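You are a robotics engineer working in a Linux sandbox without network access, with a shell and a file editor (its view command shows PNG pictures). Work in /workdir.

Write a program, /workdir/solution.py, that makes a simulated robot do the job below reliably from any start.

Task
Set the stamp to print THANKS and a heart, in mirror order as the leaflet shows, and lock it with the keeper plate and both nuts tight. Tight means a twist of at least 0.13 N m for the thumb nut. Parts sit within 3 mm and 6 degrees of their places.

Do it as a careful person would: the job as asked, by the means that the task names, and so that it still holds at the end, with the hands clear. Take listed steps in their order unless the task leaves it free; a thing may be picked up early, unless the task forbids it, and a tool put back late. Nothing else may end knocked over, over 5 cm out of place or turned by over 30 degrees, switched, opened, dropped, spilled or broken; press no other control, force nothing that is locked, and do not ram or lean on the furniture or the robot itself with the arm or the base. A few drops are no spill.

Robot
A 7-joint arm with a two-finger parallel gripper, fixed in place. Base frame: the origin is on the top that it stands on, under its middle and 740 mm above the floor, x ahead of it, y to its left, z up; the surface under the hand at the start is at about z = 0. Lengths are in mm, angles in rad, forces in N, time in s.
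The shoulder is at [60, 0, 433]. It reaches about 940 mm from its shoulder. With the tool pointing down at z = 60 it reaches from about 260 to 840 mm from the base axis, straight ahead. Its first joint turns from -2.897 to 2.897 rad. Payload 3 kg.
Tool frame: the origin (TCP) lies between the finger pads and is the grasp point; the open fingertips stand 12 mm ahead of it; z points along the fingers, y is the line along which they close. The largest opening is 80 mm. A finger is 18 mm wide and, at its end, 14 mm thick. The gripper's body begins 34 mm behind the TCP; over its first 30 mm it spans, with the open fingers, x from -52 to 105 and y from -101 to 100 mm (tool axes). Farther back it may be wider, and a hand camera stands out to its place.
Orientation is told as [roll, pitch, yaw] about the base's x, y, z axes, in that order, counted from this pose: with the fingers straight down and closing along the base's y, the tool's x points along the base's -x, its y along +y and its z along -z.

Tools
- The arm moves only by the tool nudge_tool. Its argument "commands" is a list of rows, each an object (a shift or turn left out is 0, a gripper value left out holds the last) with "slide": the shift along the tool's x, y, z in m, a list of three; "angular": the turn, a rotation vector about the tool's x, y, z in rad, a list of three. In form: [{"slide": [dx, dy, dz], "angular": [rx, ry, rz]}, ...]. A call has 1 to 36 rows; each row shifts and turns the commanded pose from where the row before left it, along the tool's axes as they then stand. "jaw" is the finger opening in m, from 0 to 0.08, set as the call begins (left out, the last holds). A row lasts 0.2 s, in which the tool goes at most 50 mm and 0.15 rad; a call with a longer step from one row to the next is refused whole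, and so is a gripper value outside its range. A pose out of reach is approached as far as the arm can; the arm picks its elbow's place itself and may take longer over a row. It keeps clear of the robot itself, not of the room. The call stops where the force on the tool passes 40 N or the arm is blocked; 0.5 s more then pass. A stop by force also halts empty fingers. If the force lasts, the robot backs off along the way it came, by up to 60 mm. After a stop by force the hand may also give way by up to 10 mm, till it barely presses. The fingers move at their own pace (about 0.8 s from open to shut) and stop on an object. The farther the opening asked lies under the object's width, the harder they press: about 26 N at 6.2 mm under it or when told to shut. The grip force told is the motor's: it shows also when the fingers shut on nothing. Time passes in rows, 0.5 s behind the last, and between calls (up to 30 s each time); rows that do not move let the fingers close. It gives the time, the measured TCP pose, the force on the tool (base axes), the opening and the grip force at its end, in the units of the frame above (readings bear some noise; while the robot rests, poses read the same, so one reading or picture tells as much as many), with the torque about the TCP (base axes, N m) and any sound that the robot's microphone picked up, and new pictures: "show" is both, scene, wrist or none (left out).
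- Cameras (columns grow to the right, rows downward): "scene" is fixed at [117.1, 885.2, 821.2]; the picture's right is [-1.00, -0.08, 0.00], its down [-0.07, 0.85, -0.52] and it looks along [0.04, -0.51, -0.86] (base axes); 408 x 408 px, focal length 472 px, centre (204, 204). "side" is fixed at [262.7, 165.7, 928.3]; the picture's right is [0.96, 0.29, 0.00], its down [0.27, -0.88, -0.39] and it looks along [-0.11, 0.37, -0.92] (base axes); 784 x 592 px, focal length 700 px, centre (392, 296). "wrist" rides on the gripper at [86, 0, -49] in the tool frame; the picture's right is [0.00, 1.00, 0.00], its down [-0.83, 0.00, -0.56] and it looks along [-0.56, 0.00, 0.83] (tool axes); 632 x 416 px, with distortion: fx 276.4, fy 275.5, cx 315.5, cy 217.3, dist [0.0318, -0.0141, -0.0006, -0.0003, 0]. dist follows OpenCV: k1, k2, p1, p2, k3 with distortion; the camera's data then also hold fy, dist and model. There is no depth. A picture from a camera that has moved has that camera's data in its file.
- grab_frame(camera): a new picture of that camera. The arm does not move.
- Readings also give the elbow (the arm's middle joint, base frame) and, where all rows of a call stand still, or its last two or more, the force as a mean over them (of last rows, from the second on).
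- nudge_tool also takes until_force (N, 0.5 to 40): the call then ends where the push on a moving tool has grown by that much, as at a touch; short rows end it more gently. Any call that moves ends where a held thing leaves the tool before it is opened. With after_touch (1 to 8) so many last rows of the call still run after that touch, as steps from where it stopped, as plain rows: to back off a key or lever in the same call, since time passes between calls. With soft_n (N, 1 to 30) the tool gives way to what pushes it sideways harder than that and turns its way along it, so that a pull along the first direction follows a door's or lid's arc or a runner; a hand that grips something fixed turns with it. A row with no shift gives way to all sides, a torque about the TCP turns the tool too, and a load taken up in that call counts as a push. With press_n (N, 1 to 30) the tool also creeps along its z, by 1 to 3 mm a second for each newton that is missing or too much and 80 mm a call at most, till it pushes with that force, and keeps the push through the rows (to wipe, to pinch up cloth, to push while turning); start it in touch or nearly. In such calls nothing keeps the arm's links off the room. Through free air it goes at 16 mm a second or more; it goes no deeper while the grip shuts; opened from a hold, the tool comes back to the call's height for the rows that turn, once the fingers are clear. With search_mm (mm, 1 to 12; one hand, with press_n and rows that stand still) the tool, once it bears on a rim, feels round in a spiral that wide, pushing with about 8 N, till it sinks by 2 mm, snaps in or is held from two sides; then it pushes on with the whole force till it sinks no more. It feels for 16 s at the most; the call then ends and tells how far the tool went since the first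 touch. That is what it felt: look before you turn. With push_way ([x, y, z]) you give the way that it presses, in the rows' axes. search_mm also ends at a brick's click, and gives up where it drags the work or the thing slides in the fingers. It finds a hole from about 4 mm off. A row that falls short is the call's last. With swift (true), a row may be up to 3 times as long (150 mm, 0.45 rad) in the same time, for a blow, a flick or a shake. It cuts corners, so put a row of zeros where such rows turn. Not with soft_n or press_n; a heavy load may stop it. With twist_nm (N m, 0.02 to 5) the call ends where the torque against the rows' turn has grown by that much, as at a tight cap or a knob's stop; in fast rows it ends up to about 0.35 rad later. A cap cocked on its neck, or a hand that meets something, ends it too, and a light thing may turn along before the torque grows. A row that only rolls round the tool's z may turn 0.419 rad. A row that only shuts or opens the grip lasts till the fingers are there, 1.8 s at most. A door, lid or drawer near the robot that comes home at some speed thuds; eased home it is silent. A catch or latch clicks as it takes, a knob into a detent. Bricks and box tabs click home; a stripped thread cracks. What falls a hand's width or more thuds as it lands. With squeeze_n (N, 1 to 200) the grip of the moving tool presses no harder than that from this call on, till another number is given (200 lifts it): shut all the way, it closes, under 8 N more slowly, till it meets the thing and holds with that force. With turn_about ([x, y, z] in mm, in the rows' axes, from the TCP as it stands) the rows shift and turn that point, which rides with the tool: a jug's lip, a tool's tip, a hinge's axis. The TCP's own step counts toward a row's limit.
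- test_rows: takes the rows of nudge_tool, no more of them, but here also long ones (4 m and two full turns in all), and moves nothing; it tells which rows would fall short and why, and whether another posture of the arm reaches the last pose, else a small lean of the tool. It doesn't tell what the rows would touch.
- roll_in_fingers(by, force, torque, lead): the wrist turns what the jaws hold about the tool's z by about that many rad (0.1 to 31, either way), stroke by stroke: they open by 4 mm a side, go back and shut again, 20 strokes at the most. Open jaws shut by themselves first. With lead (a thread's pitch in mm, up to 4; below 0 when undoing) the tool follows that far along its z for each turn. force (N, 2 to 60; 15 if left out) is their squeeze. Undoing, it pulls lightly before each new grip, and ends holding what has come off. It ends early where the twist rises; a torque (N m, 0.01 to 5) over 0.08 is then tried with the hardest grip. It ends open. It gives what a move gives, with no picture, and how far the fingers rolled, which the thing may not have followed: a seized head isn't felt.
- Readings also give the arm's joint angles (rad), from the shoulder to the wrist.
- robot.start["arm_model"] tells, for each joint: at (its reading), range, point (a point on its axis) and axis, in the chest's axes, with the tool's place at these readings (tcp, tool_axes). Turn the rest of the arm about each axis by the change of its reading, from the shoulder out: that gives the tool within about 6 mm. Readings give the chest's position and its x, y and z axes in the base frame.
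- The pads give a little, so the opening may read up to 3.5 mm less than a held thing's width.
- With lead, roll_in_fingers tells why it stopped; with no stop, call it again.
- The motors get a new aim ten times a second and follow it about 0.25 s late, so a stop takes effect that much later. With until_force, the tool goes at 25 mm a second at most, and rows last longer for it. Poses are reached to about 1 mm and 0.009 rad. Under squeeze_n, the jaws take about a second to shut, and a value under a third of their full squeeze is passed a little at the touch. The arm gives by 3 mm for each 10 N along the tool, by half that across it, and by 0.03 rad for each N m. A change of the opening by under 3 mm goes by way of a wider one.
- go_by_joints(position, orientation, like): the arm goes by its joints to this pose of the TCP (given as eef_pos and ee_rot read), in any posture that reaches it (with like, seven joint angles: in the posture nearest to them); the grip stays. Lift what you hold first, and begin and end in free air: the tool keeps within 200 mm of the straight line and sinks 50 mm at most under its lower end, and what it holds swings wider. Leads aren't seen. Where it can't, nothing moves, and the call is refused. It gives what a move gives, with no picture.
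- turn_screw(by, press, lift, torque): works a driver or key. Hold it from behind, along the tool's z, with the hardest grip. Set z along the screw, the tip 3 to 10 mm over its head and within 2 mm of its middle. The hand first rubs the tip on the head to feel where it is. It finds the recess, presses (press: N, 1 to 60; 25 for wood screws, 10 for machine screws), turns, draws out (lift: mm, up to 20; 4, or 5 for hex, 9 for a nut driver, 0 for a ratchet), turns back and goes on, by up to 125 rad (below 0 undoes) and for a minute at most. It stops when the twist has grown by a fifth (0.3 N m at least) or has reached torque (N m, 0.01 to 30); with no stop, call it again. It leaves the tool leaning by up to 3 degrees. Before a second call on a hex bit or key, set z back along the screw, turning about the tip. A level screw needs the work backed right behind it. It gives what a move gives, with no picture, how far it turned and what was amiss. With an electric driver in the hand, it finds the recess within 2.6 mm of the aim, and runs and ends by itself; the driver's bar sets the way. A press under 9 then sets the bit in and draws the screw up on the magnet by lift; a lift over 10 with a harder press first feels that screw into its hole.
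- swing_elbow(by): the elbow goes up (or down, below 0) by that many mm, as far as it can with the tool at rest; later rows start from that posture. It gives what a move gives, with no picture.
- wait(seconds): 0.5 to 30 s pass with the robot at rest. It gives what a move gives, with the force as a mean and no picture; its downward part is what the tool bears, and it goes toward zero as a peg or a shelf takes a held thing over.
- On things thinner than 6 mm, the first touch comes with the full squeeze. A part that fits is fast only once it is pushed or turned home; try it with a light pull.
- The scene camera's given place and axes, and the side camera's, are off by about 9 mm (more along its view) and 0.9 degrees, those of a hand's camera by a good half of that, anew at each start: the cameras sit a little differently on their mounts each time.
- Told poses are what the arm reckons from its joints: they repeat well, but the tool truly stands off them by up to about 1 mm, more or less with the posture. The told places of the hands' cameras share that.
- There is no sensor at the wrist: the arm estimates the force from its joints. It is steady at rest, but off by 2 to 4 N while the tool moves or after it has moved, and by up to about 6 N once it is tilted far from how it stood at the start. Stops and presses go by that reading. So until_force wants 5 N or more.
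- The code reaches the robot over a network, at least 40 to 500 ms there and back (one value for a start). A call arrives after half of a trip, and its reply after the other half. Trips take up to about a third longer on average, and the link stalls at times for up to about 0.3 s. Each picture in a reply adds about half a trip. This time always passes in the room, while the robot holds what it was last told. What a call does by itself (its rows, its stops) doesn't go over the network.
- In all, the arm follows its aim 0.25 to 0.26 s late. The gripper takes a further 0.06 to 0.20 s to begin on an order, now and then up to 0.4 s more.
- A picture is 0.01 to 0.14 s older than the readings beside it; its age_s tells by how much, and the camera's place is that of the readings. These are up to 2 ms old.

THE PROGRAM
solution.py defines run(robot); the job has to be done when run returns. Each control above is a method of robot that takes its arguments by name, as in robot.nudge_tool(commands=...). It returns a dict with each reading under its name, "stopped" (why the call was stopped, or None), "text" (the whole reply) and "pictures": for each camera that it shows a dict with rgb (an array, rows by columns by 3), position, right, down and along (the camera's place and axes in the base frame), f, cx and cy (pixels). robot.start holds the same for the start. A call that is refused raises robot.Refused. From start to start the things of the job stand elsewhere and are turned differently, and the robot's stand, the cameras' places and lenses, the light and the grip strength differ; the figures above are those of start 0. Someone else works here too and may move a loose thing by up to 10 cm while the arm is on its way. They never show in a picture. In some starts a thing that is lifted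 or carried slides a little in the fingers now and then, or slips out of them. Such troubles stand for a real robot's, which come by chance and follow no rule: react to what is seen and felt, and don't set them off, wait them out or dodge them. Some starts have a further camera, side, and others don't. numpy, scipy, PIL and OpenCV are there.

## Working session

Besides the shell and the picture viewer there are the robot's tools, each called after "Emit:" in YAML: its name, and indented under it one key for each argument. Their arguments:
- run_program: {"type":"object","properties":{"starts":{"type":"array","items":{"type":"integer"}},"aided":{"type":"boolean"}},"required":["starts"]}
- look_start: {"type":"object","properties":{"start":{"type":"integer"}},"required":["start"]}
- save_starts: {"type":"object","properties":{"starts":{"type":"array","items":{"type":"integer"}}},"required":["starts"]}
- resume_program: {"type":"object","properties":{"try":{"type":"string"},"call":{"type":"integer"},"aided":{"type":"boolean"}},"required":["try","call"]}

Start 0 reads:
clock: 0.0
eef_pos: [-100.4, 474.5, 240.7]
ee_rot: [0.0, 0.0, 0.0]
ft_force: [0.0, 0.0, 0.0]
wrist_torque: [0.0, 0.0, 0.0]
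grip_width: 80.1
grip_force: 0.0
joint angles: [2.255, 0.195, -0.347, 2.395, 0.122, 0.565, 1.81]
elbow: [-4.9, 124.1, 727.9]
chest position: [-0.0, 0.1, 433.1]
chest axes: [[1.0, 0.0002, 0.0], [-0.0002, 1.0, 0.0], [0.0, 0.0, 1.0]]
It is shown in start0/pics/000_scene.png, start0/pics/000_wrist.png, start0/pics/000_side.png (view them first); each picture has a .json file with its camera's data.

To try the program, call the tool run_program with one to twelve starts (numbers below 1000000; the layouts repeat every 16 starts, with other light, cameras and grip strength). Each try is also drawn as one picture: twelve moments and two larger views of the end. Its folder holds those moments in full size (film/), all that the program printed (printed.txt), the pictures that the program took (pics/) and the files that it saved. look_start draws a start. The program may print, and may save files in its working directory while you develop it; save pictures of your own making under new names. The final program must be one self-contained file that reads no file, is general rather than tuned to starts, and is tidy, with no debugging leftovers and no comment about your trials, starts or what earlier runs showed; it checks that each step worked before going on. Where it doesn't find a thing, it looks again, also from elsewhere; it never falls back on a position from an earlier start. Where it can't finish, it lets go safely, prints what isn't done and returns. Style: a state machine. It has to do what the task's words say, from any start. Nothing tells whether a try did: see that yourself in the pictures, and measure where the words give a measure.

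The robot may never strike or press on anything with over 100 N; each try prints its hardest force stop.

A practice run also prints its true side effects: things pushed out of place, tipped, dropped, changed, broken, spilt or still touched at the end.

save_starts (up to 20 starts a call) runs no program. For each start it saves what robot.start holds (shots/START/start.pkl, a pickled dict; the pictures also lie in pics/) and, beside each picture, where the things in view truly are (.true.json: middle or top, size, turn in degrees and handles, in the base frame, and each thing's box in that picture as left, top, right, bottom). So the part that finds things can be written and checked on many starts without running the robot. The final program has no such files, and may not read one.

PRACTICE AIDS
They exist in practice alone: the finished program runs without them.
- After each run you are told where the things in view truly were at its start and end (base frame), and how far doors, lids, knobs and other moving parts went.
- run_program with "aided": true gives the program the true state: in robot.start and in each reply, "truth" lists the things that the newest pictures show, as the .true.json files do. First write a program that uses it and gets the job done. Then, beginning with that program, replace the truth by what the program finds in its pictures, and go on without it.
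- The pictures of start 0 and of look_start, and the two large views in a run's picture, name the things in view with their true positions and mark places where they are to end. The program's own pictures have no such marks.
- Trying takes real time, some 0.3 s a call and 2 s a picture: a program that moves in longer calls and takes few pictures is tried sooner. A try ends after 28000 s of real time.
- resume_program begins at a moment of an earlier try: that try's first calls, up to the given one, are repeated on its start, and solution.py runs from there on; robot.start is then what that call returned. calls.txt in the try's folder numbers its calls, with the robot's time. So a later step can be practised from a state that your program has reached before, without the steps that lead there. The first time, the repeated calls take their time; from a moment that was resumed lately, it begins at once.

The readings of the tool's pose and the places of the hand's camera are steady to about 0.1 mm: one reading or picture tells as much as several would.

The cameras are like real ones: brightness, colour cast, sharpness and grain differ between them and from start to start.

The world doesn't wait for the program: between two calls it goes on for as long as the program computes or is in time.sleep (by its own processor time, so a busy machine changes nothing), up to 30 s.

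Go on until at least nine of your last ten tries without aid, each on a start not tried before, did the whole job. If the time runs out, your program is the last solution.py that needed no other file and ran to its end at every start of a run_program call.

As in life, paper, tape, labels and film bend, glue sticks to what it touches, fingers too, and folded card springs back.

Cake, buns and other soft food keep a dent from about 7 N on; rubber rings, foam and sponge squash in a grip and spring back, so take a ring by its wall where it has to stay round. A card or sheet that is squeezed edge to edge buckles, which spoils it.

```bash
cd /workdir; ls -laR . | head -50; for f in start0/pics/*.json; do echo $f; cat $f; echo; done; nproc; free -g; python3 -V; python3 -c "import cv2, scipy, numpy; print(cv2.__version__, scipy.__version__, numpy.__version__)"
```

```text
.:
total 16
drwxr-xr-x  4 agent agent 4096 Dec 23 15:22 .
drwxr-xr-x 22 root  root  4096 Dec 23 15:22 ..
drwxr-xr-x  2 agent agent 4096 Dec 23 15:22 pics
drwxr-xr-x  3 agent agent 4096 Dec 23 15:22 start0

./pics:
total 8
drwxr-xr-x 2 agent agent 4096 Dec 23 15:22 .
drwxr-xr-x 4 agent agent 4096 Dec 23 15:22 ..

./start0:
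total 12
drwxr-xr-x 3 agent agent 4096 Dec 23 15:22 .
drwxr-xr-x 4 agent agent 4096 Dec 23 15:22 ..
drwxr-xr-x 2 agent agent 4096 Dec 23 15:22 pics

./start0/pics:
total 1268
drwxr-xr-x 2 agent agent   4096 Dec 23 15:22 .
drwxr-xr-x 3 agent agent   4096 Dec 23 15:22 ..
-rw-r--r-- 1 agent agent    195 Jan  1  1970 000_scene.json
-rw-r--r-- 1 agent agent 255026 Jan  1  1970 000_scene.png
-rw-r--r-- 1 agent agent    194 Jan  1  1970 000_side.json
-rw-r--r-- 1 agent agent 595096 Jan  1  1970 000_side.png
-rw-r--r-- 1 agent agent    271 Jan  1  1970 000_wrist.json
-rw-r--r-- 1 agent agent 420155 Jan  1  1970 000_wrist.png
start0/pics/000_scene.json
{"position": [117.1, 885.2, 821.2], "right": [-0.9966, -0.0829, 0.0], "down": [-0.071, 0.8542, -0.5151], "along": [0.0427, -0.5133, -0.8572], "f": 471.6, "cx": 204.0, "cy": 204.0, "age_s": 0.096}
start0/pics/000_side.json
{"position": [262.7, 165.7, 928.3], "right": [0.9562, 0.2927, 0.0], "down": [0.2699, -0.8818, -0.3867], "along": [-0.1132, 0.3697, -0.9222], "f": 700.1, "cx": 392.0, "cy": 296.0, "age_s": 0.049}
start0/pics/000_wrist.json
{"position": [-186.9, 474.6, 290.4], "right": [-0.0, 1.0, 0.0013], "down": [0.8269, -0.0007, 0.5623], "along": [0.5623, 0.0012, -0.8269], "f": 276.4, "cx": 315.5, "cy": 217.3, "fy": 275.5, "dist": [0.0318, -0.0141, -0.0006, -0.0003, 0], "model": "radial", "age_s": 0.042}
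2
               total        used        free      shared  buff/cache   available
Mem:               3           0           3           0           0           3
Swap:              0           0           0
Python 3.13.15
4.12.0 1.16.1 2.3.5
```

View /workdir/start0/pics/000_scene.png

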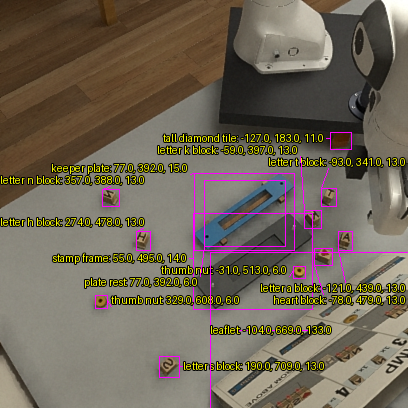

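View /workdir/start0/pics/000_wrist.png

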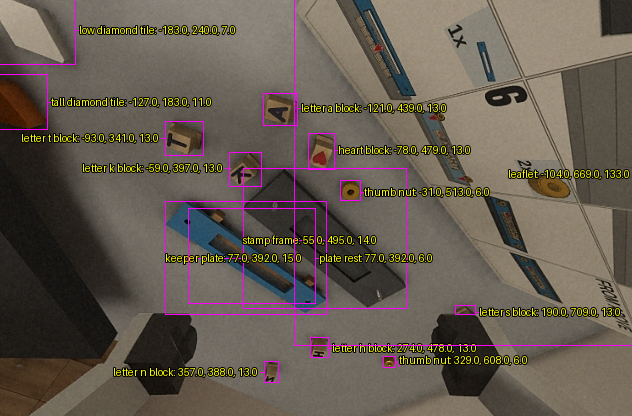

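View /workdir/start0/pics/000_side.png

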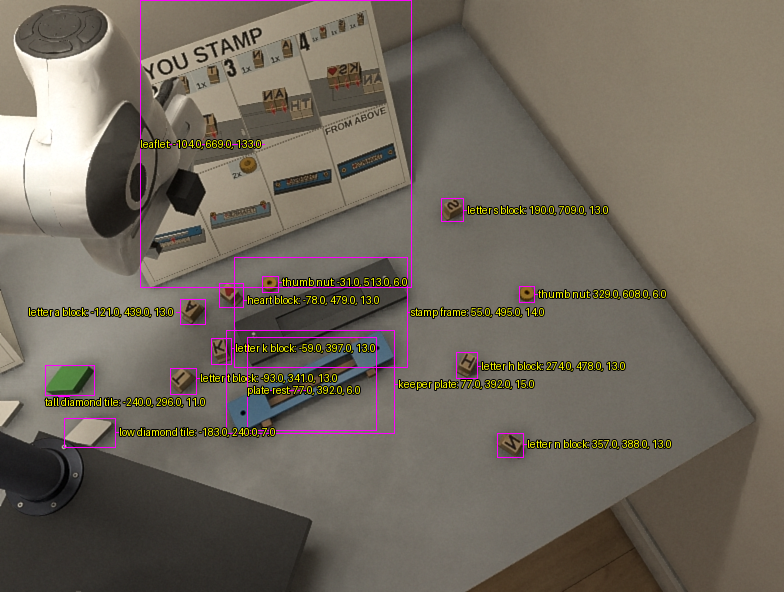

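Emit:
save_starts:
  starts: [0,1,2,3,4,5,6,7,8,9,10,11,12,13,14,15]

```text
shots/0: start.pkl, pics/000_scene.true.json, pics/000_wrist.true.json, pics/000_side.true.json
shots/1: start.pkl, pics/000_scene.true.json, pics/000_wrist.true.json, pics/000_side.true.json
shots/2: start.pkl, pics/000_scene.true.json, pics/000_wrist.true.json, pics/000_side.true.json
shots/3: start.pkl, pics/000_scene.true.json, pics/000_wrist.true.json, pics/000_side.true.json
shots/4: start.pkl, pics/000_scene.true.json, pics/000_wrist.true.json, pics/000_side.true.json
shots/5: start.pkl, pics/000_scene.true.json, pics/000_wrist.true.json, pics/000_side.true.json
shots/6: start.pkl, pics/000_scene.true.json, pics/000_wrist.true.json, pics/000_side.true.json
shots/7: start.pkl, pics/000_scene.true.json, pics/000_wrist.true.json, pics/000_side.true.json
shots/8: start.pkl, pics/000_scene.true.json, pics/000_wrist.true.json, pics/000_side.true.json
shots/9: start.pkl, pics/000_scene.true.json, pics/000_wrist.true.json, pics/000_side.true.json
shots/10: start.pkl, pics/000_scene.true.json, pics/000_wrist.true.json, pics/000_side.true.json
shots/11: start.pkl, pics/000_scene.true.json, pics/000_wrist.true.json, pics/000_side.true.json
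shots/12: start.pkl, pics/000_scene.true.json, pics/000_wrist.true.json, pics/000_side.true.json
shots/13: start.pkl, pics/000_scene.true.json, pics/000_wrist.true.json, pics/000_side.true.json
shots/14: start.pkl, pics/000_scene.true.json, pics/000_wrist.true.json, pics/000_side.true.json
shots/15: start.pkl, pics/000_scene.true.json, pics/000_wrist.true.json, pics/000_side.true.json
```

```bash
cd /workdir; ls -R shots/0; cat shots/0/pics/000_side.true.json; echo; python3 -c "
import pickle
s=pickle.load(open('shots/0/start.pkl','rb'))
for k,v in s.items():
    if k=='pictures':
        for c,p in v.items(): print(c,{a:(b if a!='rgb' else b.shape) for a,b in p.items()})
    else: print(k,':',v)
"
```

```text
shots/0:
pics
start.pkl

shots/0/pics:
000_scene.json
000_scene.png
000_scene.true.json
000_side.json
000_side.png
000_side.true.json
000_wrist.json
000_wrist.png
000_wrist.true.json
{"time_s": 0.0, "things": [{"name": "stamp frame", "centre": [55.0, 495.0, 14.0], "size": [240.0, 68.0, 28.0], "yaw": 43.0, "tilt": 0, "foot_top_z": [0.0, 28.0], "box": [234, 257, 407, 367]}, {"name": "letter t block", "centre": [-93.0, 341.0, 13.0], "size": [18.0, 30.0, 25.0], "yaw": 156.0, "tilt": 0, "foot_top_z": [0.0, 25.0], "box": [170, 368, 196, 394]}, {"name": "letter h block", "centre": [274.0, 478.0, 13.0], "size": [18.0, 30.0, 25.0], "yaw": 168.0, "tilt": 0, "foot_top_z": [0.0, 25.0], "box": [456, 352, 477, 378]}, {"name": "letter a block", "centre": [-121.0, 439.0, 13.0], "size": [18.0, 30.0, 25.0], "yaw": 164.0, "tilt": 0, "foot_top_z": [0.0, 25.0], "box": [180, 299, 205, 324]}, {"name": "letter n block", "centre": [357.0, 388.0, 13.0], "size": [18.0, 30.0, 25.0], "yaw": -107.0, "tilt": 0, "foot_top_z": [0.0, 25.0], "box": [497, 433, 523, 457]}, {"name": "letter k block",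 "centre": [-59.0, 397.0, 13.0], "size": [18.0, 30.0, 25.0], "yaw": -144.0, "tilt": 0, "foot_top_z": [0.0, 25.0], "box": [211, 338, 231, 364]}, {"name": "letter s block", "centre": [190.0, 709.0, 13.0], "size": [18.0, 30.0, 25.0], "yaw": 139.0, "tilt": 0, "foot_top_z": [0.0, 25.0], "box": [441, 198, 463, 221]}, {"name": "heart block", "centre": [-78.0, 479.0, 13.0], "size": [18.0, 30.0, 25.0], "yaw": -110.0, "tilt": 0, "foot_top_z": [0.0, 25.0], "box": [219, 283, 243, 307]}, {"name": "keeper plate", "centre": [77.0, 392.0, 15.0], "size": [232.0, 44.0, 5.0], "yaw": 44.0, "tilt": 0, "foot_top_z": [12.0, 17.0], "box": [226, 330, 394, 433]}, {"name": "thumb nut", "centre": [-31.0, 513.0, 6.0], "size": [22.0, 22.0, 11.0], "yaw": -39.0, "tilt": 0, "foot_top_z": [0.0, 11.0], "box": [262, 276, 278, 292]}, {"name": "thumb nut", "centre": [329.0, 608.0, 6.0], "size": [22.0, 22.0, 11.0], "yaw": -148.0, "tilt": 0, "foot_top_z": [0.0, 11.0], "box": [519, 286, 534, 302]}, {"name": "leaflet", "centre": [-104.0, 669.0, 133.0], "size": [420.0, 193.0, 265.0], "yaw": 42.0, "tilt": 0, "foot_top_z": [0.0, 265.0], "box": [140, 0, 411, 287]}, {"name": "plate rest", "centre": [77.0, 392.0, 6.0], "size": [168.0, 60.0, 12.0], "yaw": 44.0, "tilt": 0, "foot_top_z": [0.0, 12.0], "box": [247, 337, 376, 430]}, {"name": "tall diamond tile", "centre": [-240.0, 296.0, 11.0], "size": [62.0, 39.0, 21.0], "yaw": 50.0, "tilt": 0, "foot_top_z": [0.0, 21.0], "box": [45, 365, 94, 395]}, {"name": "low diamond tile", "centre": [-183.0, 240.0, 7.0], "size": [62.0, 39.0, 13.0], "yaw": 38.0, "tilt": 0, "foot_top_z": [0.0, 13.0], "box": [64, 418, 115, 447]}, {"name": "tall diamond tile", "centre": [-127.0, 183.0, 11.0], "size": [62.0, 39.0, 21.0], "yaw": 47.0, "tilt": 0, "foot_top_z": [0.0, 21.0]}]}
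stopped : None
text : clock: 0.0
eef_pos: [-100.4, 474.5, 240.7]
ee_rot: [0.0, 0.0, 0.0]
ft_force: [0.0, 0.0, 0.0]
wrist_torque: [0.0, 0.0, 0.0]
grip_width: 80.1
grip_force: 0.0
joint angles: [2.255, 0.195, -0.347, 2.395, 0.122, 0.565, 1.81]
elbow: [-4.9, 124.1, 727.9]
chest position: [-0.0, 0.1, 433.1]
chest axes: [[1.0, 0.0002, 0.0], [-0.0002, 1.0, 0.0], [0.0, 0.0, 1.0]]
clock : 0.0
eef_pos : [-100.4, 474.5, 240.7]
ee_rot : [0.0, 0.0, 0.0]
ft_force : [0.0, 0.0, 0.0]
wrist_torque : [0.0, 0.0, 0.0]
grip_width : 80.1
grip_force : 0.0
joint angles : [2.255, 0.195, -0.347, 2.395, 0.122, 0.565, 1.81]
elbow : [-4.9, 124.1, 727.9]
chest position : [-0.0, 0.1, 433.1]
chest axes : [[1.0, 0.0002, 0.0], [-0.0002, 1.0, 0.0], [0.0, 0.0, 1.0]]
scene {'position': array([117.1, 885.2, 821.2]), 'right': array([-0.9966, -0.0829,  0.    ]), 'down': array([-0.071 ,  0.8542, -0.5151]), 'along': array([ 0.0427, -0.5133, -0.8572]), 'f': 471.6, 'cx': 204.0, 'cy': 204.0, 'age_s': 0.096, 'rgb': (408, 408, 3)}
wrist {'position': array([-186.9,  474.6,  290.4]), 'right': array([-0.    ,  1.    ,  0.0013]), 'down': array([ 8.269e-01, -7.000e-04,  5.623e-01]), 'along': array([ 0.5623,  0.0012, -0.8269]), 'f': 276.4, 'cx': 315.5, 'cy': 217.3, 'fy': 275.5, 'dist': array([ 0.0318, -0.0141, -0.0006, -0.0003,  0.    ]), 'model': 'radial', 'age_s': 0.042, 'rgb': (416, 632, 3)}
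side {'position': array([262.7, 165.7, 928.3]), 'right': array([0.9562, 0.2927, 0.    ]), 'down': array([ 0.2699, -0.8818, -0.3867]), 'along': array([-0.1132,  0.3697, -0.9222]), 'f': 700.1, 'cx': 392.0, 'cy': 296.0, 'age_s': 0.049, 'rgb': (592, 784, 3)}
arm_model : {'at': [2.25427, 0.19495, -0.3475, 2.39529, 0.12305, 0.56618, 1.80956], 'range': [[-2.86234, 2.86234], [-1.72788, 1.72788], [-2.86234, 2.86234], [0.10472, 3.03687], [-2.86234, 2.86234], [-0.57596, 3.12414], [-3.64774, 2.07694]], 'point': [[60.0, 0.0, 0.0], [60.0, 0.0, 0.0], [21.3, 47.5, 310.1], [-4.9, 124.2, 295.0], [-79.6, 389.1, 14.9], [-79.6, 389.1, 14.9], [-100.3, 474.6, -92.2]], 'axis': [[0.0, 0.0, 1.0], [-0.7754, -0.6315, 0.0], [-0.1223, 0.1502, 0.9811], [-0.94, -0.3347, -0.066], [-0.1264, 0.5213, -0.844], [-0.9718, -0.2359, -0.0001], [0.0002, -0.0001, -1.0]], 'slides': [False, False, False, False, False, False, False], 'tcp': [-100.3, 474.6, -192.2], 'tool_axes': [[-1.0, 0.0007, -0.0002], [0.0007, 1.0, -0.0001], [0.0002, -0.0001, -1.0]]}
```

```bash
cd /workdir; cat > summ.py <<'E'
import json,pickle,numpy as np
for s in range(16):
    st=pickle.load(open(f'shots/{s}/start.pkl','rb'))
    T={}
    for c in ['scene','wrist','side']:
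        try: d=json.load(open(f'shots/{s}/pics/000_{c}.true.json'))
        except: continue
        for t in d['things']:
            T[(t['name'],tuple(t['centre']))]=t
    print('==',s,st['eef_pos'],st['ee_rot'],st['joint angles'],list(st['pictures']),st['chest position'])
    for c,p in st['pictures'].items(): print('   ',c,p['position'],p['along'],p['f'],p['rgb'].shape)
    for (n,c),t in T.items(): print('   ',n,c,t['size'],t['yaw'],t['tilt'], 'r=%d'%np.hypot(c[0],c[1]))
E
python3 summ.py | head -230
```

```text
== 0 [-100.4, 474.5, 240.7] [0.0, 0.0, 0.0] [2.255, 0.195, -0.347, 2.395, 0.122, 0.565, 1.81] ['scene', 'wrist', 'side'] [-0.0, 0.1, 433.1]
    scene [117.1 885.2 821.2] [ 0.0427 -0.5133 -0.8572] 471.6 (408, 408, 3)
    wrist [-186.9  474.6  290.4] [ 0.5623  0.0012 -0.8269] 276.4 (416, 632, 3)
    side [262.7 165.7 928.3] [-0.1132  0.3697 -0.9222] 700.1 (592, 784, 3)
    stamp frame (55.0, 495.0, 14.0) [240.0, 68.0, 28.0] 43.0 0 r=498
    letter t block (-93.0, 341.0, 13.0) [18.0, 30.0, 25.0] 156.0 0 r=353
    letter h block (274.0, 478.0, 13.0) [18.0, 30.0, 25.0] 168.0 0 r=550
    letter a block (-121.0, 439.0, 13.0) [18.0, 30.0, 25.0] 164.0 0 r=455
    letter n block (357.0, 388.0, 13.0) [18.0, 30.0, 25.0] -107.0 0 r=527
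    letter k block (-59.0, 397.0, 13.0) [18.0, 30.0, 25.0] -144.0 0 r=401
    letter s block (190.0, 709.0, 13.0) [18.0, 30.0, 25.0] 139.0 0 r=734
    heart block (-78.0, 479.0, 13.0) [18.0, 30.0, 25.0] -110.0 0 r=485
    keeper plate (77.0, 392.0, 15.0) [232.0, 44.0, 5.0] 44.0 0 r=399
    thumb nut (-31.0, 513.0, 6.0) [22.0, 22.0, 11.0] -39.0 0 r=513
    thumb nut (329.0, 608.0, 6.0) [22.0, 22.0, 11.0] -148.0 0 r=691
    leaflet (-104.0, 669.0, 133.0) [420.0, 193.0, 265.0] 42.0 0 r=677
    plate rest (77.0, 392.0, 6.0) [168.0, 60.0, 12.0] 44.0 0 r=399
    tall diamond tile (-240.0, 296.0, 11.0) [62.0, 39.0, 21.0] 50.0 0 r=381
    low diamond tile (-183.0, 240.0, 7.0) [62.0, 39.0, 13.0] 38.0 0 r=301
    tall diamond tile (-127.0, 183.0, 11.0) [62.0, 39.0, 21.0] 47.0 0 r=222
== 1 [543.8, -132.7, 238.5] [0.0, 0.0, 0.0] [-0.323, 0.19, 0.054, 2.395, -0.019, 0.557, -0.253] ['scene', 'wrist', 'side'] [-0.2, -0.1, 433.0]
    scene [-160.8  391.   880.5] [ 0.5153 -0.1541 -0.843 ] 430.0 (408, 408, 3)
    wrist [ 457.2 -131.9  288.5] [ 5.625e-01 -6.000e-04 -8.268e-01] 276.4 (416, 632, 3)
    side [607.7   4.3 990.4] [-0.2786  0.1814 -0.9431] 758.4 (592, 784, 3)
    stamp frame (347.0, 314.0, 14.0) [240.0, 68.0, 28.0] -1.0 0 r=467
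    letter t block (55.0, 478.0, 13.0) [18.0, 30.0, 25.0] -177.0 0 r=481
    letter h block (306.0, 102.0, 13.0) [18.0, 30.0, 25.0] -112.0 0 r=322
    letter a block (163.0, 390.0, 13.0) [18.0, 30.0, 25.0] 40.0 0 r=422
    letter n block (443.0, 67.0, 13.0) [18.0, 30.0, 25.0] 151.0 0 r=448
    letter k block (338.0, 386.0, 13.0) [18.0, 30.0, 25.0] -47.0 0 r=513
    letter s block (579.0, 265.0, 13.0) [18.0, 30.0, 25.0] -158.0 0 r=636
    heart block (256.0, 396.0, 13.0) [18.0, 30.0, 25.0] 113.0 0 r=471
    keeper plate (343.0, 217.0, 15.0) [232.0, 44.0, 5.0] 3.0 0 r=405
    thumb nut (146.0, 297.0, 6.0) [22.0, 22.0, 11.0] 129.0 0 r=330
    thumb nut (503.0, 344.0, 6.0) [22.0, 22.0, 11.0] 102.0 0 r=609
== 2 [66.1, 551.5, 268.7] [0.0, 0.0, 0.0] [1.787, 0.248, -0.229, 2.211, 0.087, 0.691, 1.497] ['scene', 'wrist', 'side'] [0.0, -0.1, 433.2]
    scene [ 238.1 -181.4  777.9] [-0.0436  0.7481 -0.6621] 415.8 (408, 408, 3)
    wrist [-20.4 552.  318.7] [ 5.621e-01 -3.000e-04 -8.270e-01] 276.4 (416, 632, 3)
    side [-623.3   73.3  974.7] [ 0.6139  0.3488 -0.7081] 813.3 (592, 784, 3)
    stamp frame (158.0, 600.0, 14.0) [240.0, 68.0, 28.0] -131.0 0 r=620
    letter t block (241.0, 556.0, 13.0) [18.0, 30.0, 25.0] -173.0 0 r=605
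    letter h block (310.0, 734.0, 13.0) [18.0, 30.0, 25.0] -26.0 0 r=796
    letter a block (41.0, 433.0, 13.0) [18.0, 30.0, 25.0] -29.0 0 r=434
    letter n block (460.0, 638.0, 13.0) [18.0, 30.0, 25.0] 47.0 0 r=786
    letter k block (-49.0, 389.0, 13.0) [18.0, 30.0, 25.0] 9.0 0 r=392
    letter s block (245.0, 802.0, 13.0) [18.0, 30.0, 25.0] -144.0 0 r=838
    heart block (-178.0, 432.0, 13.0) [18.0, 30.0, 25.0] 4.0 0 r=467
    keeper plate (297.0, 470.0, 15.0) [232.0, 44.0, 5.0] 28.0 0 r=555
    thumb nut (183.0, 314.0, 6.0) [22.0, 22.0, 11.0] 31.0 0 r=363
    thumb nut (294.0, 610.0, 6.0) [22.0, 22.0, 11.0] 128.0 0 r=677
    leaflet (-24.0, 683.0, 133.0) [420.0, 193.0, 265.0] 52.0 0 r=683
    plate rest (297.0, 470.0, 6.0) [168.0, 60.0, 12.0] 28.0 0 r=555
    tall diamond tile (-134.0, 332.0, 11.0) [62.0, 39.0, 21.0] 50.0 0 r=358
    low diamond tile (-77.0, 275.0, 7.0) [62.0, 39.0, 13.0] 38.0 0 r=285
    tall diamond tile (-21.0, 218.0, 11.0) [62.0, 39.0, 21.0] 47.0 0 r=219
== 3 [485.5, 278.8, 268.6] [0.0, 0.0, 0.002] [0.578, 0.14, 0.003, 2.363, -0.002, 0.639, 0.581] ['scene', 'wrist', 'side'] [0.2, -0.0, 433.1]
    scene [ 281.5 -237.4  578.9] [-0.0323  0.8613 -0.507 ] 445.2 (408, 408, 3)
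    wrist [399.1 279.8 318.2] [ 5.637e-01  6.000e-04 -8.260e-01] 276.4 (416, 632, 3)
    side [-372.4  163.6  578. ] [ 0.7076  0.402  -0.5811] 673.0 (592, 784, 3)
    stamp frame (143.0, 507.0, 14.0) [240.0, 68.0, 28.0] 42.0 0 r=526
    letter t block (41.0, 533.0, 13.0) [18.0, 30.0, 25.0] -180.0 0 r=534
    letter h block (391.0, 646.0, 13.0) [18.0, 30.0, 25.0] -44.0 0 r=755
    letter a block (91.0, 578.0, 13.0) [18.0, 30.0, 25.0] 70.0 0 r=585
    letter n block (313.0, 340.0, 13.0) [18.0, 30.0, 25.0] 70.0 0 r=462
    letter k block (-62.0, 420.0, 13.0) [18.0, 30.0, 25.0] 164.0 0 r=424
    letter s block (247.0, 681.0, 13.0) [18.0, 30.0, 25.0] -140.0 0 r=724
    heart block (-24.0, 463.0, 13.0) [18.0, 30.0, 25.0] 39.0 0 r=463
    keeper plate (263.0, 486.0, 15.0) [232.0, 44.0, 5.0] 39.0 0 r=552
    thumb nut (340.0, 406.0, 6.0) [22.0, 22.0, 11.0] 139.0 0 r=529
    thumb nut (129.0, 632.0, 6.0) [22.0, 22.0, 11.0] 128.0 0 r=645
    plate rest (263.0, 486.0, 6.0) [168.0, 60.0, 12.0] 39.0 0 r=552
== 4 [390.8, 340.1, 256.7] [0.002, 0.0, 0.0] [0.778, 0.082, 0.021, 2.485, -0.003, 0.572, 0.801] ['scene', 'wrist', 'side'] [-0.1, 0.1, 432.9]
    scene [-577.9  212.   723.1] [ 0.6655  0.2145 -0.7149] 435.2 (408, 408, 3)
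    wrist [303.7 339.8 306.6] [ 0.5636 -0.     -0.826 ] 276.4 (416, 632, 3)
    side [ 419.7  296.7 1323.1] [-0.2925  0.1343 -0.9468] 813.3 (592, 784, 3)
    stamp frame (32.0, 437.0, 14.0) [240.0, 68.0, 28.0] 46.0 0 r=438
    letter t block (-325.0, 448.0, 13.0) [18.0, 30.0, 25.0] -48.0 0 r=553
    letter h block (195.0, 572.0, 13.0) [18.0, 30.0, 25.0] 34.0 0 r=604
    letter a block (-83.0, 440.0, 13.0) [18.0, 30.0, 25.0] 18.0 0 r=447
    letter n block (252.0, 517.0, 13.0) [18.0, 30.0, 25.0] 23.0 0 r=575
    letter k block (-108.0, 259.0, 13.0) [18.0, 30.0, 25.0] 15.0 0 r=280
    letter s block (121.0, 563.0, 13.0) [18.0, 30.0, 25.0] -119.0 0 r=575
    heart block (33.0, 535.0, 13.0) [18.0, 30.0, 25.0] -166.0 0 r=536
    keeper plate (119.0, 367.0, 15.0) [232.0, 44.0, 5.0] 46.0 0 r=385
    thumb nut (-158.0, 334.0, 6.0) [22.0, 22.0, 11.0] 20.0 0 r=369
    thumb nut (254.0, 416.0, 6.0) [22.0, 22.0, 11.0] -65.0 0 r=487
    plate rest (119.0, 367.0, 6.0) [168.0, 60.0, 12.0] 46.0 0 r=385
== 5 [0.5, 438.7, 315.1] [0.0, 0.001, -0.002] [1.044, -0.168, 0.67, 2.555, 0.159, 0.724, 1.59] ['scene', 'wrist', 'side'] [-0.0, 0.1, 433.1]
    scene [138.3 806.8 801.8] [ 0.0074 -0.5296 -0.8482] 377.8 (408, 408, 3)
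    wrist [-85.5 438.3 364.7] [ 0.5613 -0.001  -0.8276] 276.4 (416, 632, 3)
    side [417.5 240.  942.6] [-0.1956  0.1499 -0.9692] 592.2 (592, 784, 3)
    stamp frame (46.0, 396.0, 14.0) [240.0, 68.0, 28.0] 40.0 0 r=398
    letter t block (-37.0, 253.0, 13.0) [18.0, 30.0, 25.0] 125.0 0 r=255
    letter h block (84.0, 559.0, 13.0) [18.0, 30.0, 25.0] 173.0 0 r=565
    letter a block (32.0, 502.0, 13.0) [18.0, 30.0, 25.0] 128.0 0 r=503
    letter n block (142.0, 576.0, 13.0) [18.0, 30.0, 25.0] 42.0 0 r=593
    letter k block (203.0, 235.0, 13.0) [18.0, 30.0, 25.0] -129.0 0 r=310
    letter s block (315.0, 370.0, 13.0) [18.0, 30.0, 25.0] 165.0 0 r=485
    heart block (-18.0, 448.0, 13.0) [18.0, 30.0, 25.0] -23.0 0 r=448
    keeper plate (165.0, 344.0, 15.0) [232.0, 44.0, 5.0] 43.0 0 r=381
    thumb nut (-92.0, 277.0, 6.0) [22.0, 22.0, 11.0] 74.0 0 r=291
    thumb nut (215.0, 503.0, 6.0) [22.0, 22.0, 11.0] -5.0 0 r=547
    leaflet (-120.0, 587.0, 133.0) [420.0, 193.0, 265.0] 44.0 0 r=599
    plate rest (165.0, 344.0, 6.0) [168.0, 60.0, 12.0] 43.0 0 r=381
    tall diamond tile (-240.0, 226.0, 11.0) [62.0, 39.0, 21.0] 50.0 0 r=329
    low diamond tile (-183.0, 169.0, 7.0) [62.0, 39.0, 13.0] 38.0 0 r=249
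== 6 [125.1, 469.0, 283.8] [0.0, 0.002, -0.002] [1.424, 0.017, 0.007, 2.477, 0.002, 0.648, 1.433] ['scene', 'wrist', 'side'] [-0.2, 0.0, 433.0]
    scene [ 52.6 645.4 559.7] [ 0.201  -0.3589 -0.9115] 174.2 (408, 408, 3)
    wrist [ 39.9 469.7 333.8] [ 5.618e-01 -6.000e-04 -8.273e-01] 276.4 (416, 632, 3)
    side [-372.9  145.3  727.3] [ 0.5351  0.3869 -0.751 ] 746.6 (592, 784, 3)
    stamp frame (57.0, 458.0, 14.0) [240.0, 68.0, 28.0] 45.0 0 r=461
    letter t block (-158.0, 398.0, 13.0) [18.0, 30.0, 25.0] 99.0 0 r=428
    letter h block (222.0, 343.0, 13.0) [18.0, 30.0, 25.0] 30.0 0 r=408
    letter a block (-44.0, 515.0, 13.0) [18.0, 30.0, 25.0] 155.0 0 r=516
    letter n block (330.0, 586.0, 13.0) [18.0, 30.0, 25.0] 2.0 0 r=672
    letter k block (-80.0, 335.0, 13.0) [18.0, 30.0, 25.0] 58.0 0 r=344
    letter s block (120.0, 626.0, 13.0) [18.0, 30.0, 25.0] -179.0 0 r=637
    heart block (-110.0, 475.0, 13.0) [18.0, 30.0, 25.0] 102.0 0 r=487
    keeper plate (131.0, 420.0, 15.0) [232.0, 44.0, 5.0] 45.0 0 r=439
    thumb nut (7.0, 541.0, 6.0) [22.0, 22.0, 11.0] -58.0 0 r=541
    thumb nut (199.0, 587.0, 6.0) [22.0, 22.0, 11.0] 75.0 0 r=619
    plate rest (131.0, 420.0, 6.0) [168.0, 60.0, 12.0] 45.0 0 r=439
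    leaflet (-122.0, 684.0, 133.0) [420.0, 193.0, 265.0] 46.0 0 r=694
== 7 [179.3, 437.3, 343.7] [0.0, 0.0, 0.0] [1.267, -0.159, 0.037, 2.496, 0.009, 0.805, 1.299] ['scene', 'wrist', 'side'] [0.0, -0.1, 433.1]
    scene [ 51.7 642.7 561. ] [ 0.1385 -0.5724 -0.8082] 173.7 (408, 408, 3)
    wrist [ 94.1 437.7 393.7] [ 5.618e-01 -5.000e-04 -8.274e-01] 276.4 (416, 632, 3)
    side [-374.6  250.4  769.2] [ 0.6028  0.156  -0.7825] 671.4 (592, 784, 3)
    stamp frame (107.0, 461.0, 14.0) [240.0, 68.0, 28.0] 48.0 0 r=473
    letter t block (-32.0, 365.0, 13.0) [18.0, 30.0, 25.0] 96.0 0 r=366
    letter h block (238.0, 661.0, 13.0) [18.0, 30.0, 25.0] -145.0 0 r=702
    letter a block (72.0, 539.0, 13.0) [18.0, 30.0, 25.0] -39.0 0 r=543
    letter n block (251.0, 501.0, 13.0) [18.0, 30.0, 25.0] -158.0 0 r=560
    letter k block (-118.0, 401.0, 13.0) [18.0, 30.0, 25.0] -119.0 0 r=418
    letter s block (306.0, 353.0, 13.0) [18.0, 30.0, 25.0] -81.0 0 r=467
    heart block (-117.0, 295.0, 13.0) [18.0, 30.0, 25.0] 151.0 0 r=317
    keeper plate (87.0, 309.0, 15.0) [232.0, 44.0, 5.0] 46.0 0 r=321
    thumb nut (118.0, 611.0, 6.0) [22.0, 22.0, 11.0] 161.0 0 r=622
    thumb nut (216.0, 619.0, 6.0) [22.0, 22.0, 11.0] -131.0 0 r=655
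    plate rest (87.0, 309.0, 6.0) [168.0, 60.0, 12.0] 46.0 0 r=321
    leaflet (-22.0, 674.0, 133.0) [420.0, 193.0, 265.0] 41.0 0 r=674
== 8 [447.1, -117.8, 285.1] [0.0, 0.0, 0.0] [-0.29, -0.169, -0.005, 2.697, -0.002, 0.614, -0.293] ['scene', 'wrist', 'side'] [-0.1, -0.1, 433.0]
    scene [123.3 451.4 846.9] [ 0.468  -0.3031 -0.8301] 403.7 (408, 408, 3)
    wrist [ 360.6 -117.7  334.7] [ 0.5635  0.001  -0.8261] 276.4 (416, 632, 3)
    side [ 516.1 -110.2 1033.7] [ 0.0627  0.2541 -0.9651] 672.7 (592, 784, 3)
    stamp frame (612.0, 248.0, 14.0) [240.0, 68.0, 28.0] -6.0 0 r=660
    letter t block (430.0, 338.0, 13.0) [18.0, 30.0, 25.0] 90.0 0 r=546
    letter h block (698.0, 30.0, 13.0) [18.0, 30.0, 25.0] 109.0 0 r=698
    letter a block (299.0, 401.0, 13.0) [18.0, 30.0, 25.0] -107.0 0 r=500
    letter n block (732.0, 95.0, 13.0) [18.0, 30.0, 25.0] 44.0 0 r=738
    letter k block (641.0, 336.0, 13.0) [18.0, 30.0, 25.0] -108.0 0 r=723
    letter s block (809.0, 295.0, 13.0) [18.0, 30.0, 25.0] 6.0 0 r=861
    heart block (516.0, 356.0, 13.0) [18.0, 30.0, 25.0] 107.0 0 r=626
    keeper plate (571.0, 136.0, 15.0) [232.0, 44.0, 5.0] 4.0 0 r=586
    thumb nut (372.0, 197.0, 6.0) [22.0, 22.0, 11.0] -18.0 0 r=420
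    thumb nut (855.0, 254.0, 6.0) [22.0, 22.0, 11.0] -32.0 0 r=891
    plate rest (571.0, 136.0, 6.0) [168.0, 60.0, 12.0] 4.0 0 r=586
    tall diamond tile (240.0, 169.0, 11.0) [62.0, 39.0, 21.0] 2.0 0 r=293
== 9 [37.2, -524.4, 300.5] [0.0, 0.0, 0.002] [-1.606, 0.117, -0.01, 2.292, 0.002, 0.735, -1.618] ['scene', 'wrist', 'side'] [0.1, -0.1, 432.8]
    scene [ 563.5 -611.1  894.6] [-0.2836  0.3612 -0.8883] 472.4 (408, 408, 3)
    wrist [ -48.5 -524.6  350. ] [ 5.625e-01  4.000e-04 -8.268e-01] 276.4 (416, 632, 3)
    side [  13.1 -404.  1054.5] [ 0.1256  0.0792 -0.9889] 606.9 (592, 784, 3)
    stamp frame (305.0, -310.0, 14.0) [240.0, 68.0, 28.0] -88.0 0 r=434
    letter t block (352.0, -109.0, 13.0) [18.0, 30.0, 25.0] -157.0 0 r=368
    letter h block (400.0, -267.0, 13.0) [18.0, 30.0, 25.0] 148.0 0 r=480
    letter a block (394.0, -165.0, 13.0) [18.0, 30.0, 25.0] -130.0 0 r=427
    letter n block (224.0, -472.0, 13.0) [18.0, 30.0, 25.0] -142.0 0 r=522
    letter k block (445.0, 14.0, 13.0) [18.0, 30.0, 25.0] 101.0 0 r=445
    letter s block (74.0, -325.0, 13.0) [18.0, 30.0, 25.0] -26.0 0 r=333
    heart block (378.0, -446.0, 13.0) [18.0, 30.0, 25.0] -53.0 0 r=584
    keeper plate (198.0, -280.0, 15.0) [232.0, 44.0, 5.0] -80.0 0 r=342
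    thumb nut (96.0, -239.0, 6.0) [22.0, 22.0, 11.0] -87.0 0 r=257
    thumb nut (379.0, -573.0, 6.0) [22.0, 22.0, 11.0] -161.0 0 r=687
    plate rest (198.0, -280.0, 6.0) [168.0, 60.0, 12.0] -80.0 0 r=342
== 10 [355.3, 299.6, 282.7] [0.002, -0.002, 0.0] [0.754, -0.119, 0.04, 2.649, 0.007, 0.609, 0.789] ['scene', 'wrist', 'side'] [0.1, -0.1, 433.0]
    scene [  33.1 -212.9  727.7] [ 0.5894  0.427  -0.6858] 431.2 (408, 408, 3)
    wrist [269.6 300.1 332.1] [ 0.5635 -0.0009 -0.8261] 276.4 (416, 632, 3)
    side [-417.4  285.7  857.3] [ 0.7814 -0.0641 -0.6208] 813.3 (592, 784, 3)
    stamp frame (507.0, 265.0, 14.0) [240.0, 68.0, 28.0] -5.0 0 r=572
    letter t block (294.0, 367.0, 13.0) [18.0, 30.0, 25.0] 177.0 0 r=470
    letter h block (734.0, 171.0, 13.0) [18.0, 30.0, 25.0] 153.0 0 r=753
    letter a block (317.0, 212.0, 13.0) [18.0, 30.0, 25.0] 15.0 0 r=381
    letter n block (709.0, 103.0, 13.0) [18.0, 30.0, 25.0] 29.0 0 r=716
    letter k block (478.0, 378.0, 13.0) [18.0, 30.0, 25.0] 110.0 0 r=609
    letter s block (618.0, 378.0, 13.0) [18.0, 30.0, 25.0] -137.0 0 r=724
    heart block (426.0, 353.0, 13.0) [18.0, 30.0, 25.0] 125.0 0 r=553
    keeper plate (465.0, 108.0, 15.0) [232.0, 44.0, 5.0] -22.0 0 r=477
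    thumb nut (309.0, 87.0, 6.0) [22.0, 22.0, 11.0] -8.0 0 r=321
    thumb nut (621.0, 161.0, 6.0) [22.0, 22.0, 11.0] 171.0 0 r=641
    leaflet (469.0, 526.0, 133.0) [420.0, 193.0, 265.0] -1.0 0 r=704
    tall diamond tile (140.0, 329.0, 11.0) [62.0, 39.0, 21.0] 5.0 0 r=357
    low diamond tile (140.0, 249.0, 7.0) [62.0, 39.0, 13.0] -7.0 0 r=285
    plate rest (465.0, 108.0, 6.0) [168.0, 60.0, 12.0] -22.0 0 r=477
== 11 [305.9, 447.5, 303.4] [0.0, 0.0, 0.002] [1.037, 0.073, 0.033, 2.34, -0.003, 0.728, 1.07] ['scene', 'wrist', 'side'] [-0.1, -0.1, 433.1]
    scene [ 111.5 -194.8  853.2] [ 0.5448  0.3481 -0.7629] 374.4 (408, 408, 3)
    wrist [219.3 446.7 353.2] [ 5.611e-01  8.000e-04 -8.278e-01] 276.4 (416, 632, 3)
    side [-495.3  291.6  772.1] [ 0.8455 -0.0317 -0.533 ] 813.3 (592, 784, 3)
    stamp frame (549.0, 304.0, 14.0) [240.0, 68.0, 28.0] -5.0 0 r=627
    letter t block (451.0, 405.0, 13.0) [18.0, 30.0, 25.0] -64.0 0 r=606
    letter h block (763.0, 226.0, 13.0) [18.0, 30.0, 25.0] -68.0 0 r=795
    letter a block (505.0, 380.0, 13.0) [18.0, 30.0, 25.0] -71.0 0 r=632
    letter n block (821.0, 291.0, 13.0) [18.0, 30.0, 25.0] 45.0 0 r=871
    letter k block (388.0, 310.0, 13.0) [18.0, 30.0, 25.0] -37.0 0 r=496
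    letter s block (685.0, 28.0, 13.0) [18.0, 30.0, 25.0] 51.0 0 r=685
    heart block (276.0, 357.0, 13.0) [18.0, 30.0, 25.0] 95.0 0 r=451
    keeper plate (550.0, 187.0, 15.0) [232.0, 44.0, 5.0] -4.0 0 r=580
    thumb nut (349.0, 190.0, 6.0) [22.0, 22.0, 11.0] -1.0 0 r=397
    thumb nut (721.0, 345.0, 6.0) [22.0, 22.0, 11.0] -130.0 0 r=799
    tall diamond tile (190.0, 379.0, 11.0) [62.0, 39.0, 21.0] 5.0 0 r=423
    low diamond tile (190.0, 299.0, 7.0) [62.0, 39.0, 13.0] -7.0 0 r=354
    leaflet (571.0, 563.0, 133.0) [420.0, 193.0, 265.0] -1.0 0 r=801
    low diamond tile (90.0, 379.0, 7.0) [62.0, 39.0, 13.0] 3.0 0 r=389
    tall diamond tile (190.0, 219.0, 11.0) [62.0, 39.0, 21.0] 2.0 0 r=289
== 12 [310.3, 303.8, 273.4] [0.0, 0.0, 0.0] [0.845, -0.169, 0.038, 2.738, 0.012, 0.572, 0.873] ['scene', 'wrist', 'side'] [-0.1, -0.1, 433.1]
    scene [-521.9  215.   974.9] [ 0.647   0.3206 -0.6918] 560.5 (408, 408, 3)
    wrist [224.5 303.9 323. ] [ 5.632e-01  3.000e-04 -8.263e-01] 276.4 (416, 632, 3)
    side [ 413.8  395.8 1023.8] [-0.0289  0.1784 -0.9835] 722.0 (592, 784, 3)
    stamp frame (217.0, 573.0, 14.0) [240.0, 68.0, 28.0] 50.0 0 r=612
    letter t block (111.0, 610.0, 13.0) [18.0, 30.0, 25.0] -15.0 0 r=620
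    letter h block (558.0, 578.0, 13.0) [18.0, 30.0, 25.0] 103.0 0 r=803
    letter a block (39.0, 502.0, 13.0) [18.0, 30.0, 25.0] 99.0 0 r=503
    letter n block (435.0, 659.0, 13.0) [18.0, 30.0, 25.0] -17.0 0 r=789
    letter k block (66.0, 403.0, 13.0) [18.0, 30.0, 25.0] 37.0 0 r=408
    letter s block (370.0, 489.0, 13.0) [18.0, 30.0, 25.0] -82.0 0 r=613
    heart block (304.0, 725.0, 13.0) [18.0, 30.0, 25.0] 76.0 0 r=786
    keeper plate (309.0, 531.0, 15.0) [232.0, 44.0, 5.0] 47.0 0 r=614
    thumb nut (199.0, 379.0, 6.0) [22.0, 22.0, 11.0] 39.0 0 r=428
    thumb nut (487.0, 471.0, 6.0) [22.0, 22.0, 11.0] -20.0 0 r=677
    plate rest (309.0, 531.0, 6.0) [168.0, 60.0, 12.0] 47.0 0 r=614
    tall diamond tile (50.0, 289.0, 11.0) [62.0, 39.0, 21.0] 47.0 0 r=293
    low diamond tile (-6.0, 346.0, 7.0) [62.0, 39.0, 13.0] 38.0 0 r=346
```

```bash
cd /workdir; python3 -c "
import cv2,numpy as np
for c,sz in [('scene',(408,408)),('side',(490,370)),('wrist',(474,312))]:
    ims=[]
    for s in range(16):
        im=cv2.imread(f'shots/{s}/pics/000_{c}.png')
        im=cv2.resize(im,sz,interpolation=cv2.INTER_AREA) if im is not None else np.zeros((sz[1],sz[0],3),np.uint8)
        cv2.putText(im,str(s),(5,20),0,0.7,(0,255,255),2)
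        ims.append(im)
    cv2.imwrite(f'pics/all_{c}.png',np.vstack([np.hstack(ims[i*4:i*4+4]) for i in range(4)]))
"
```

```text
(no output)
```

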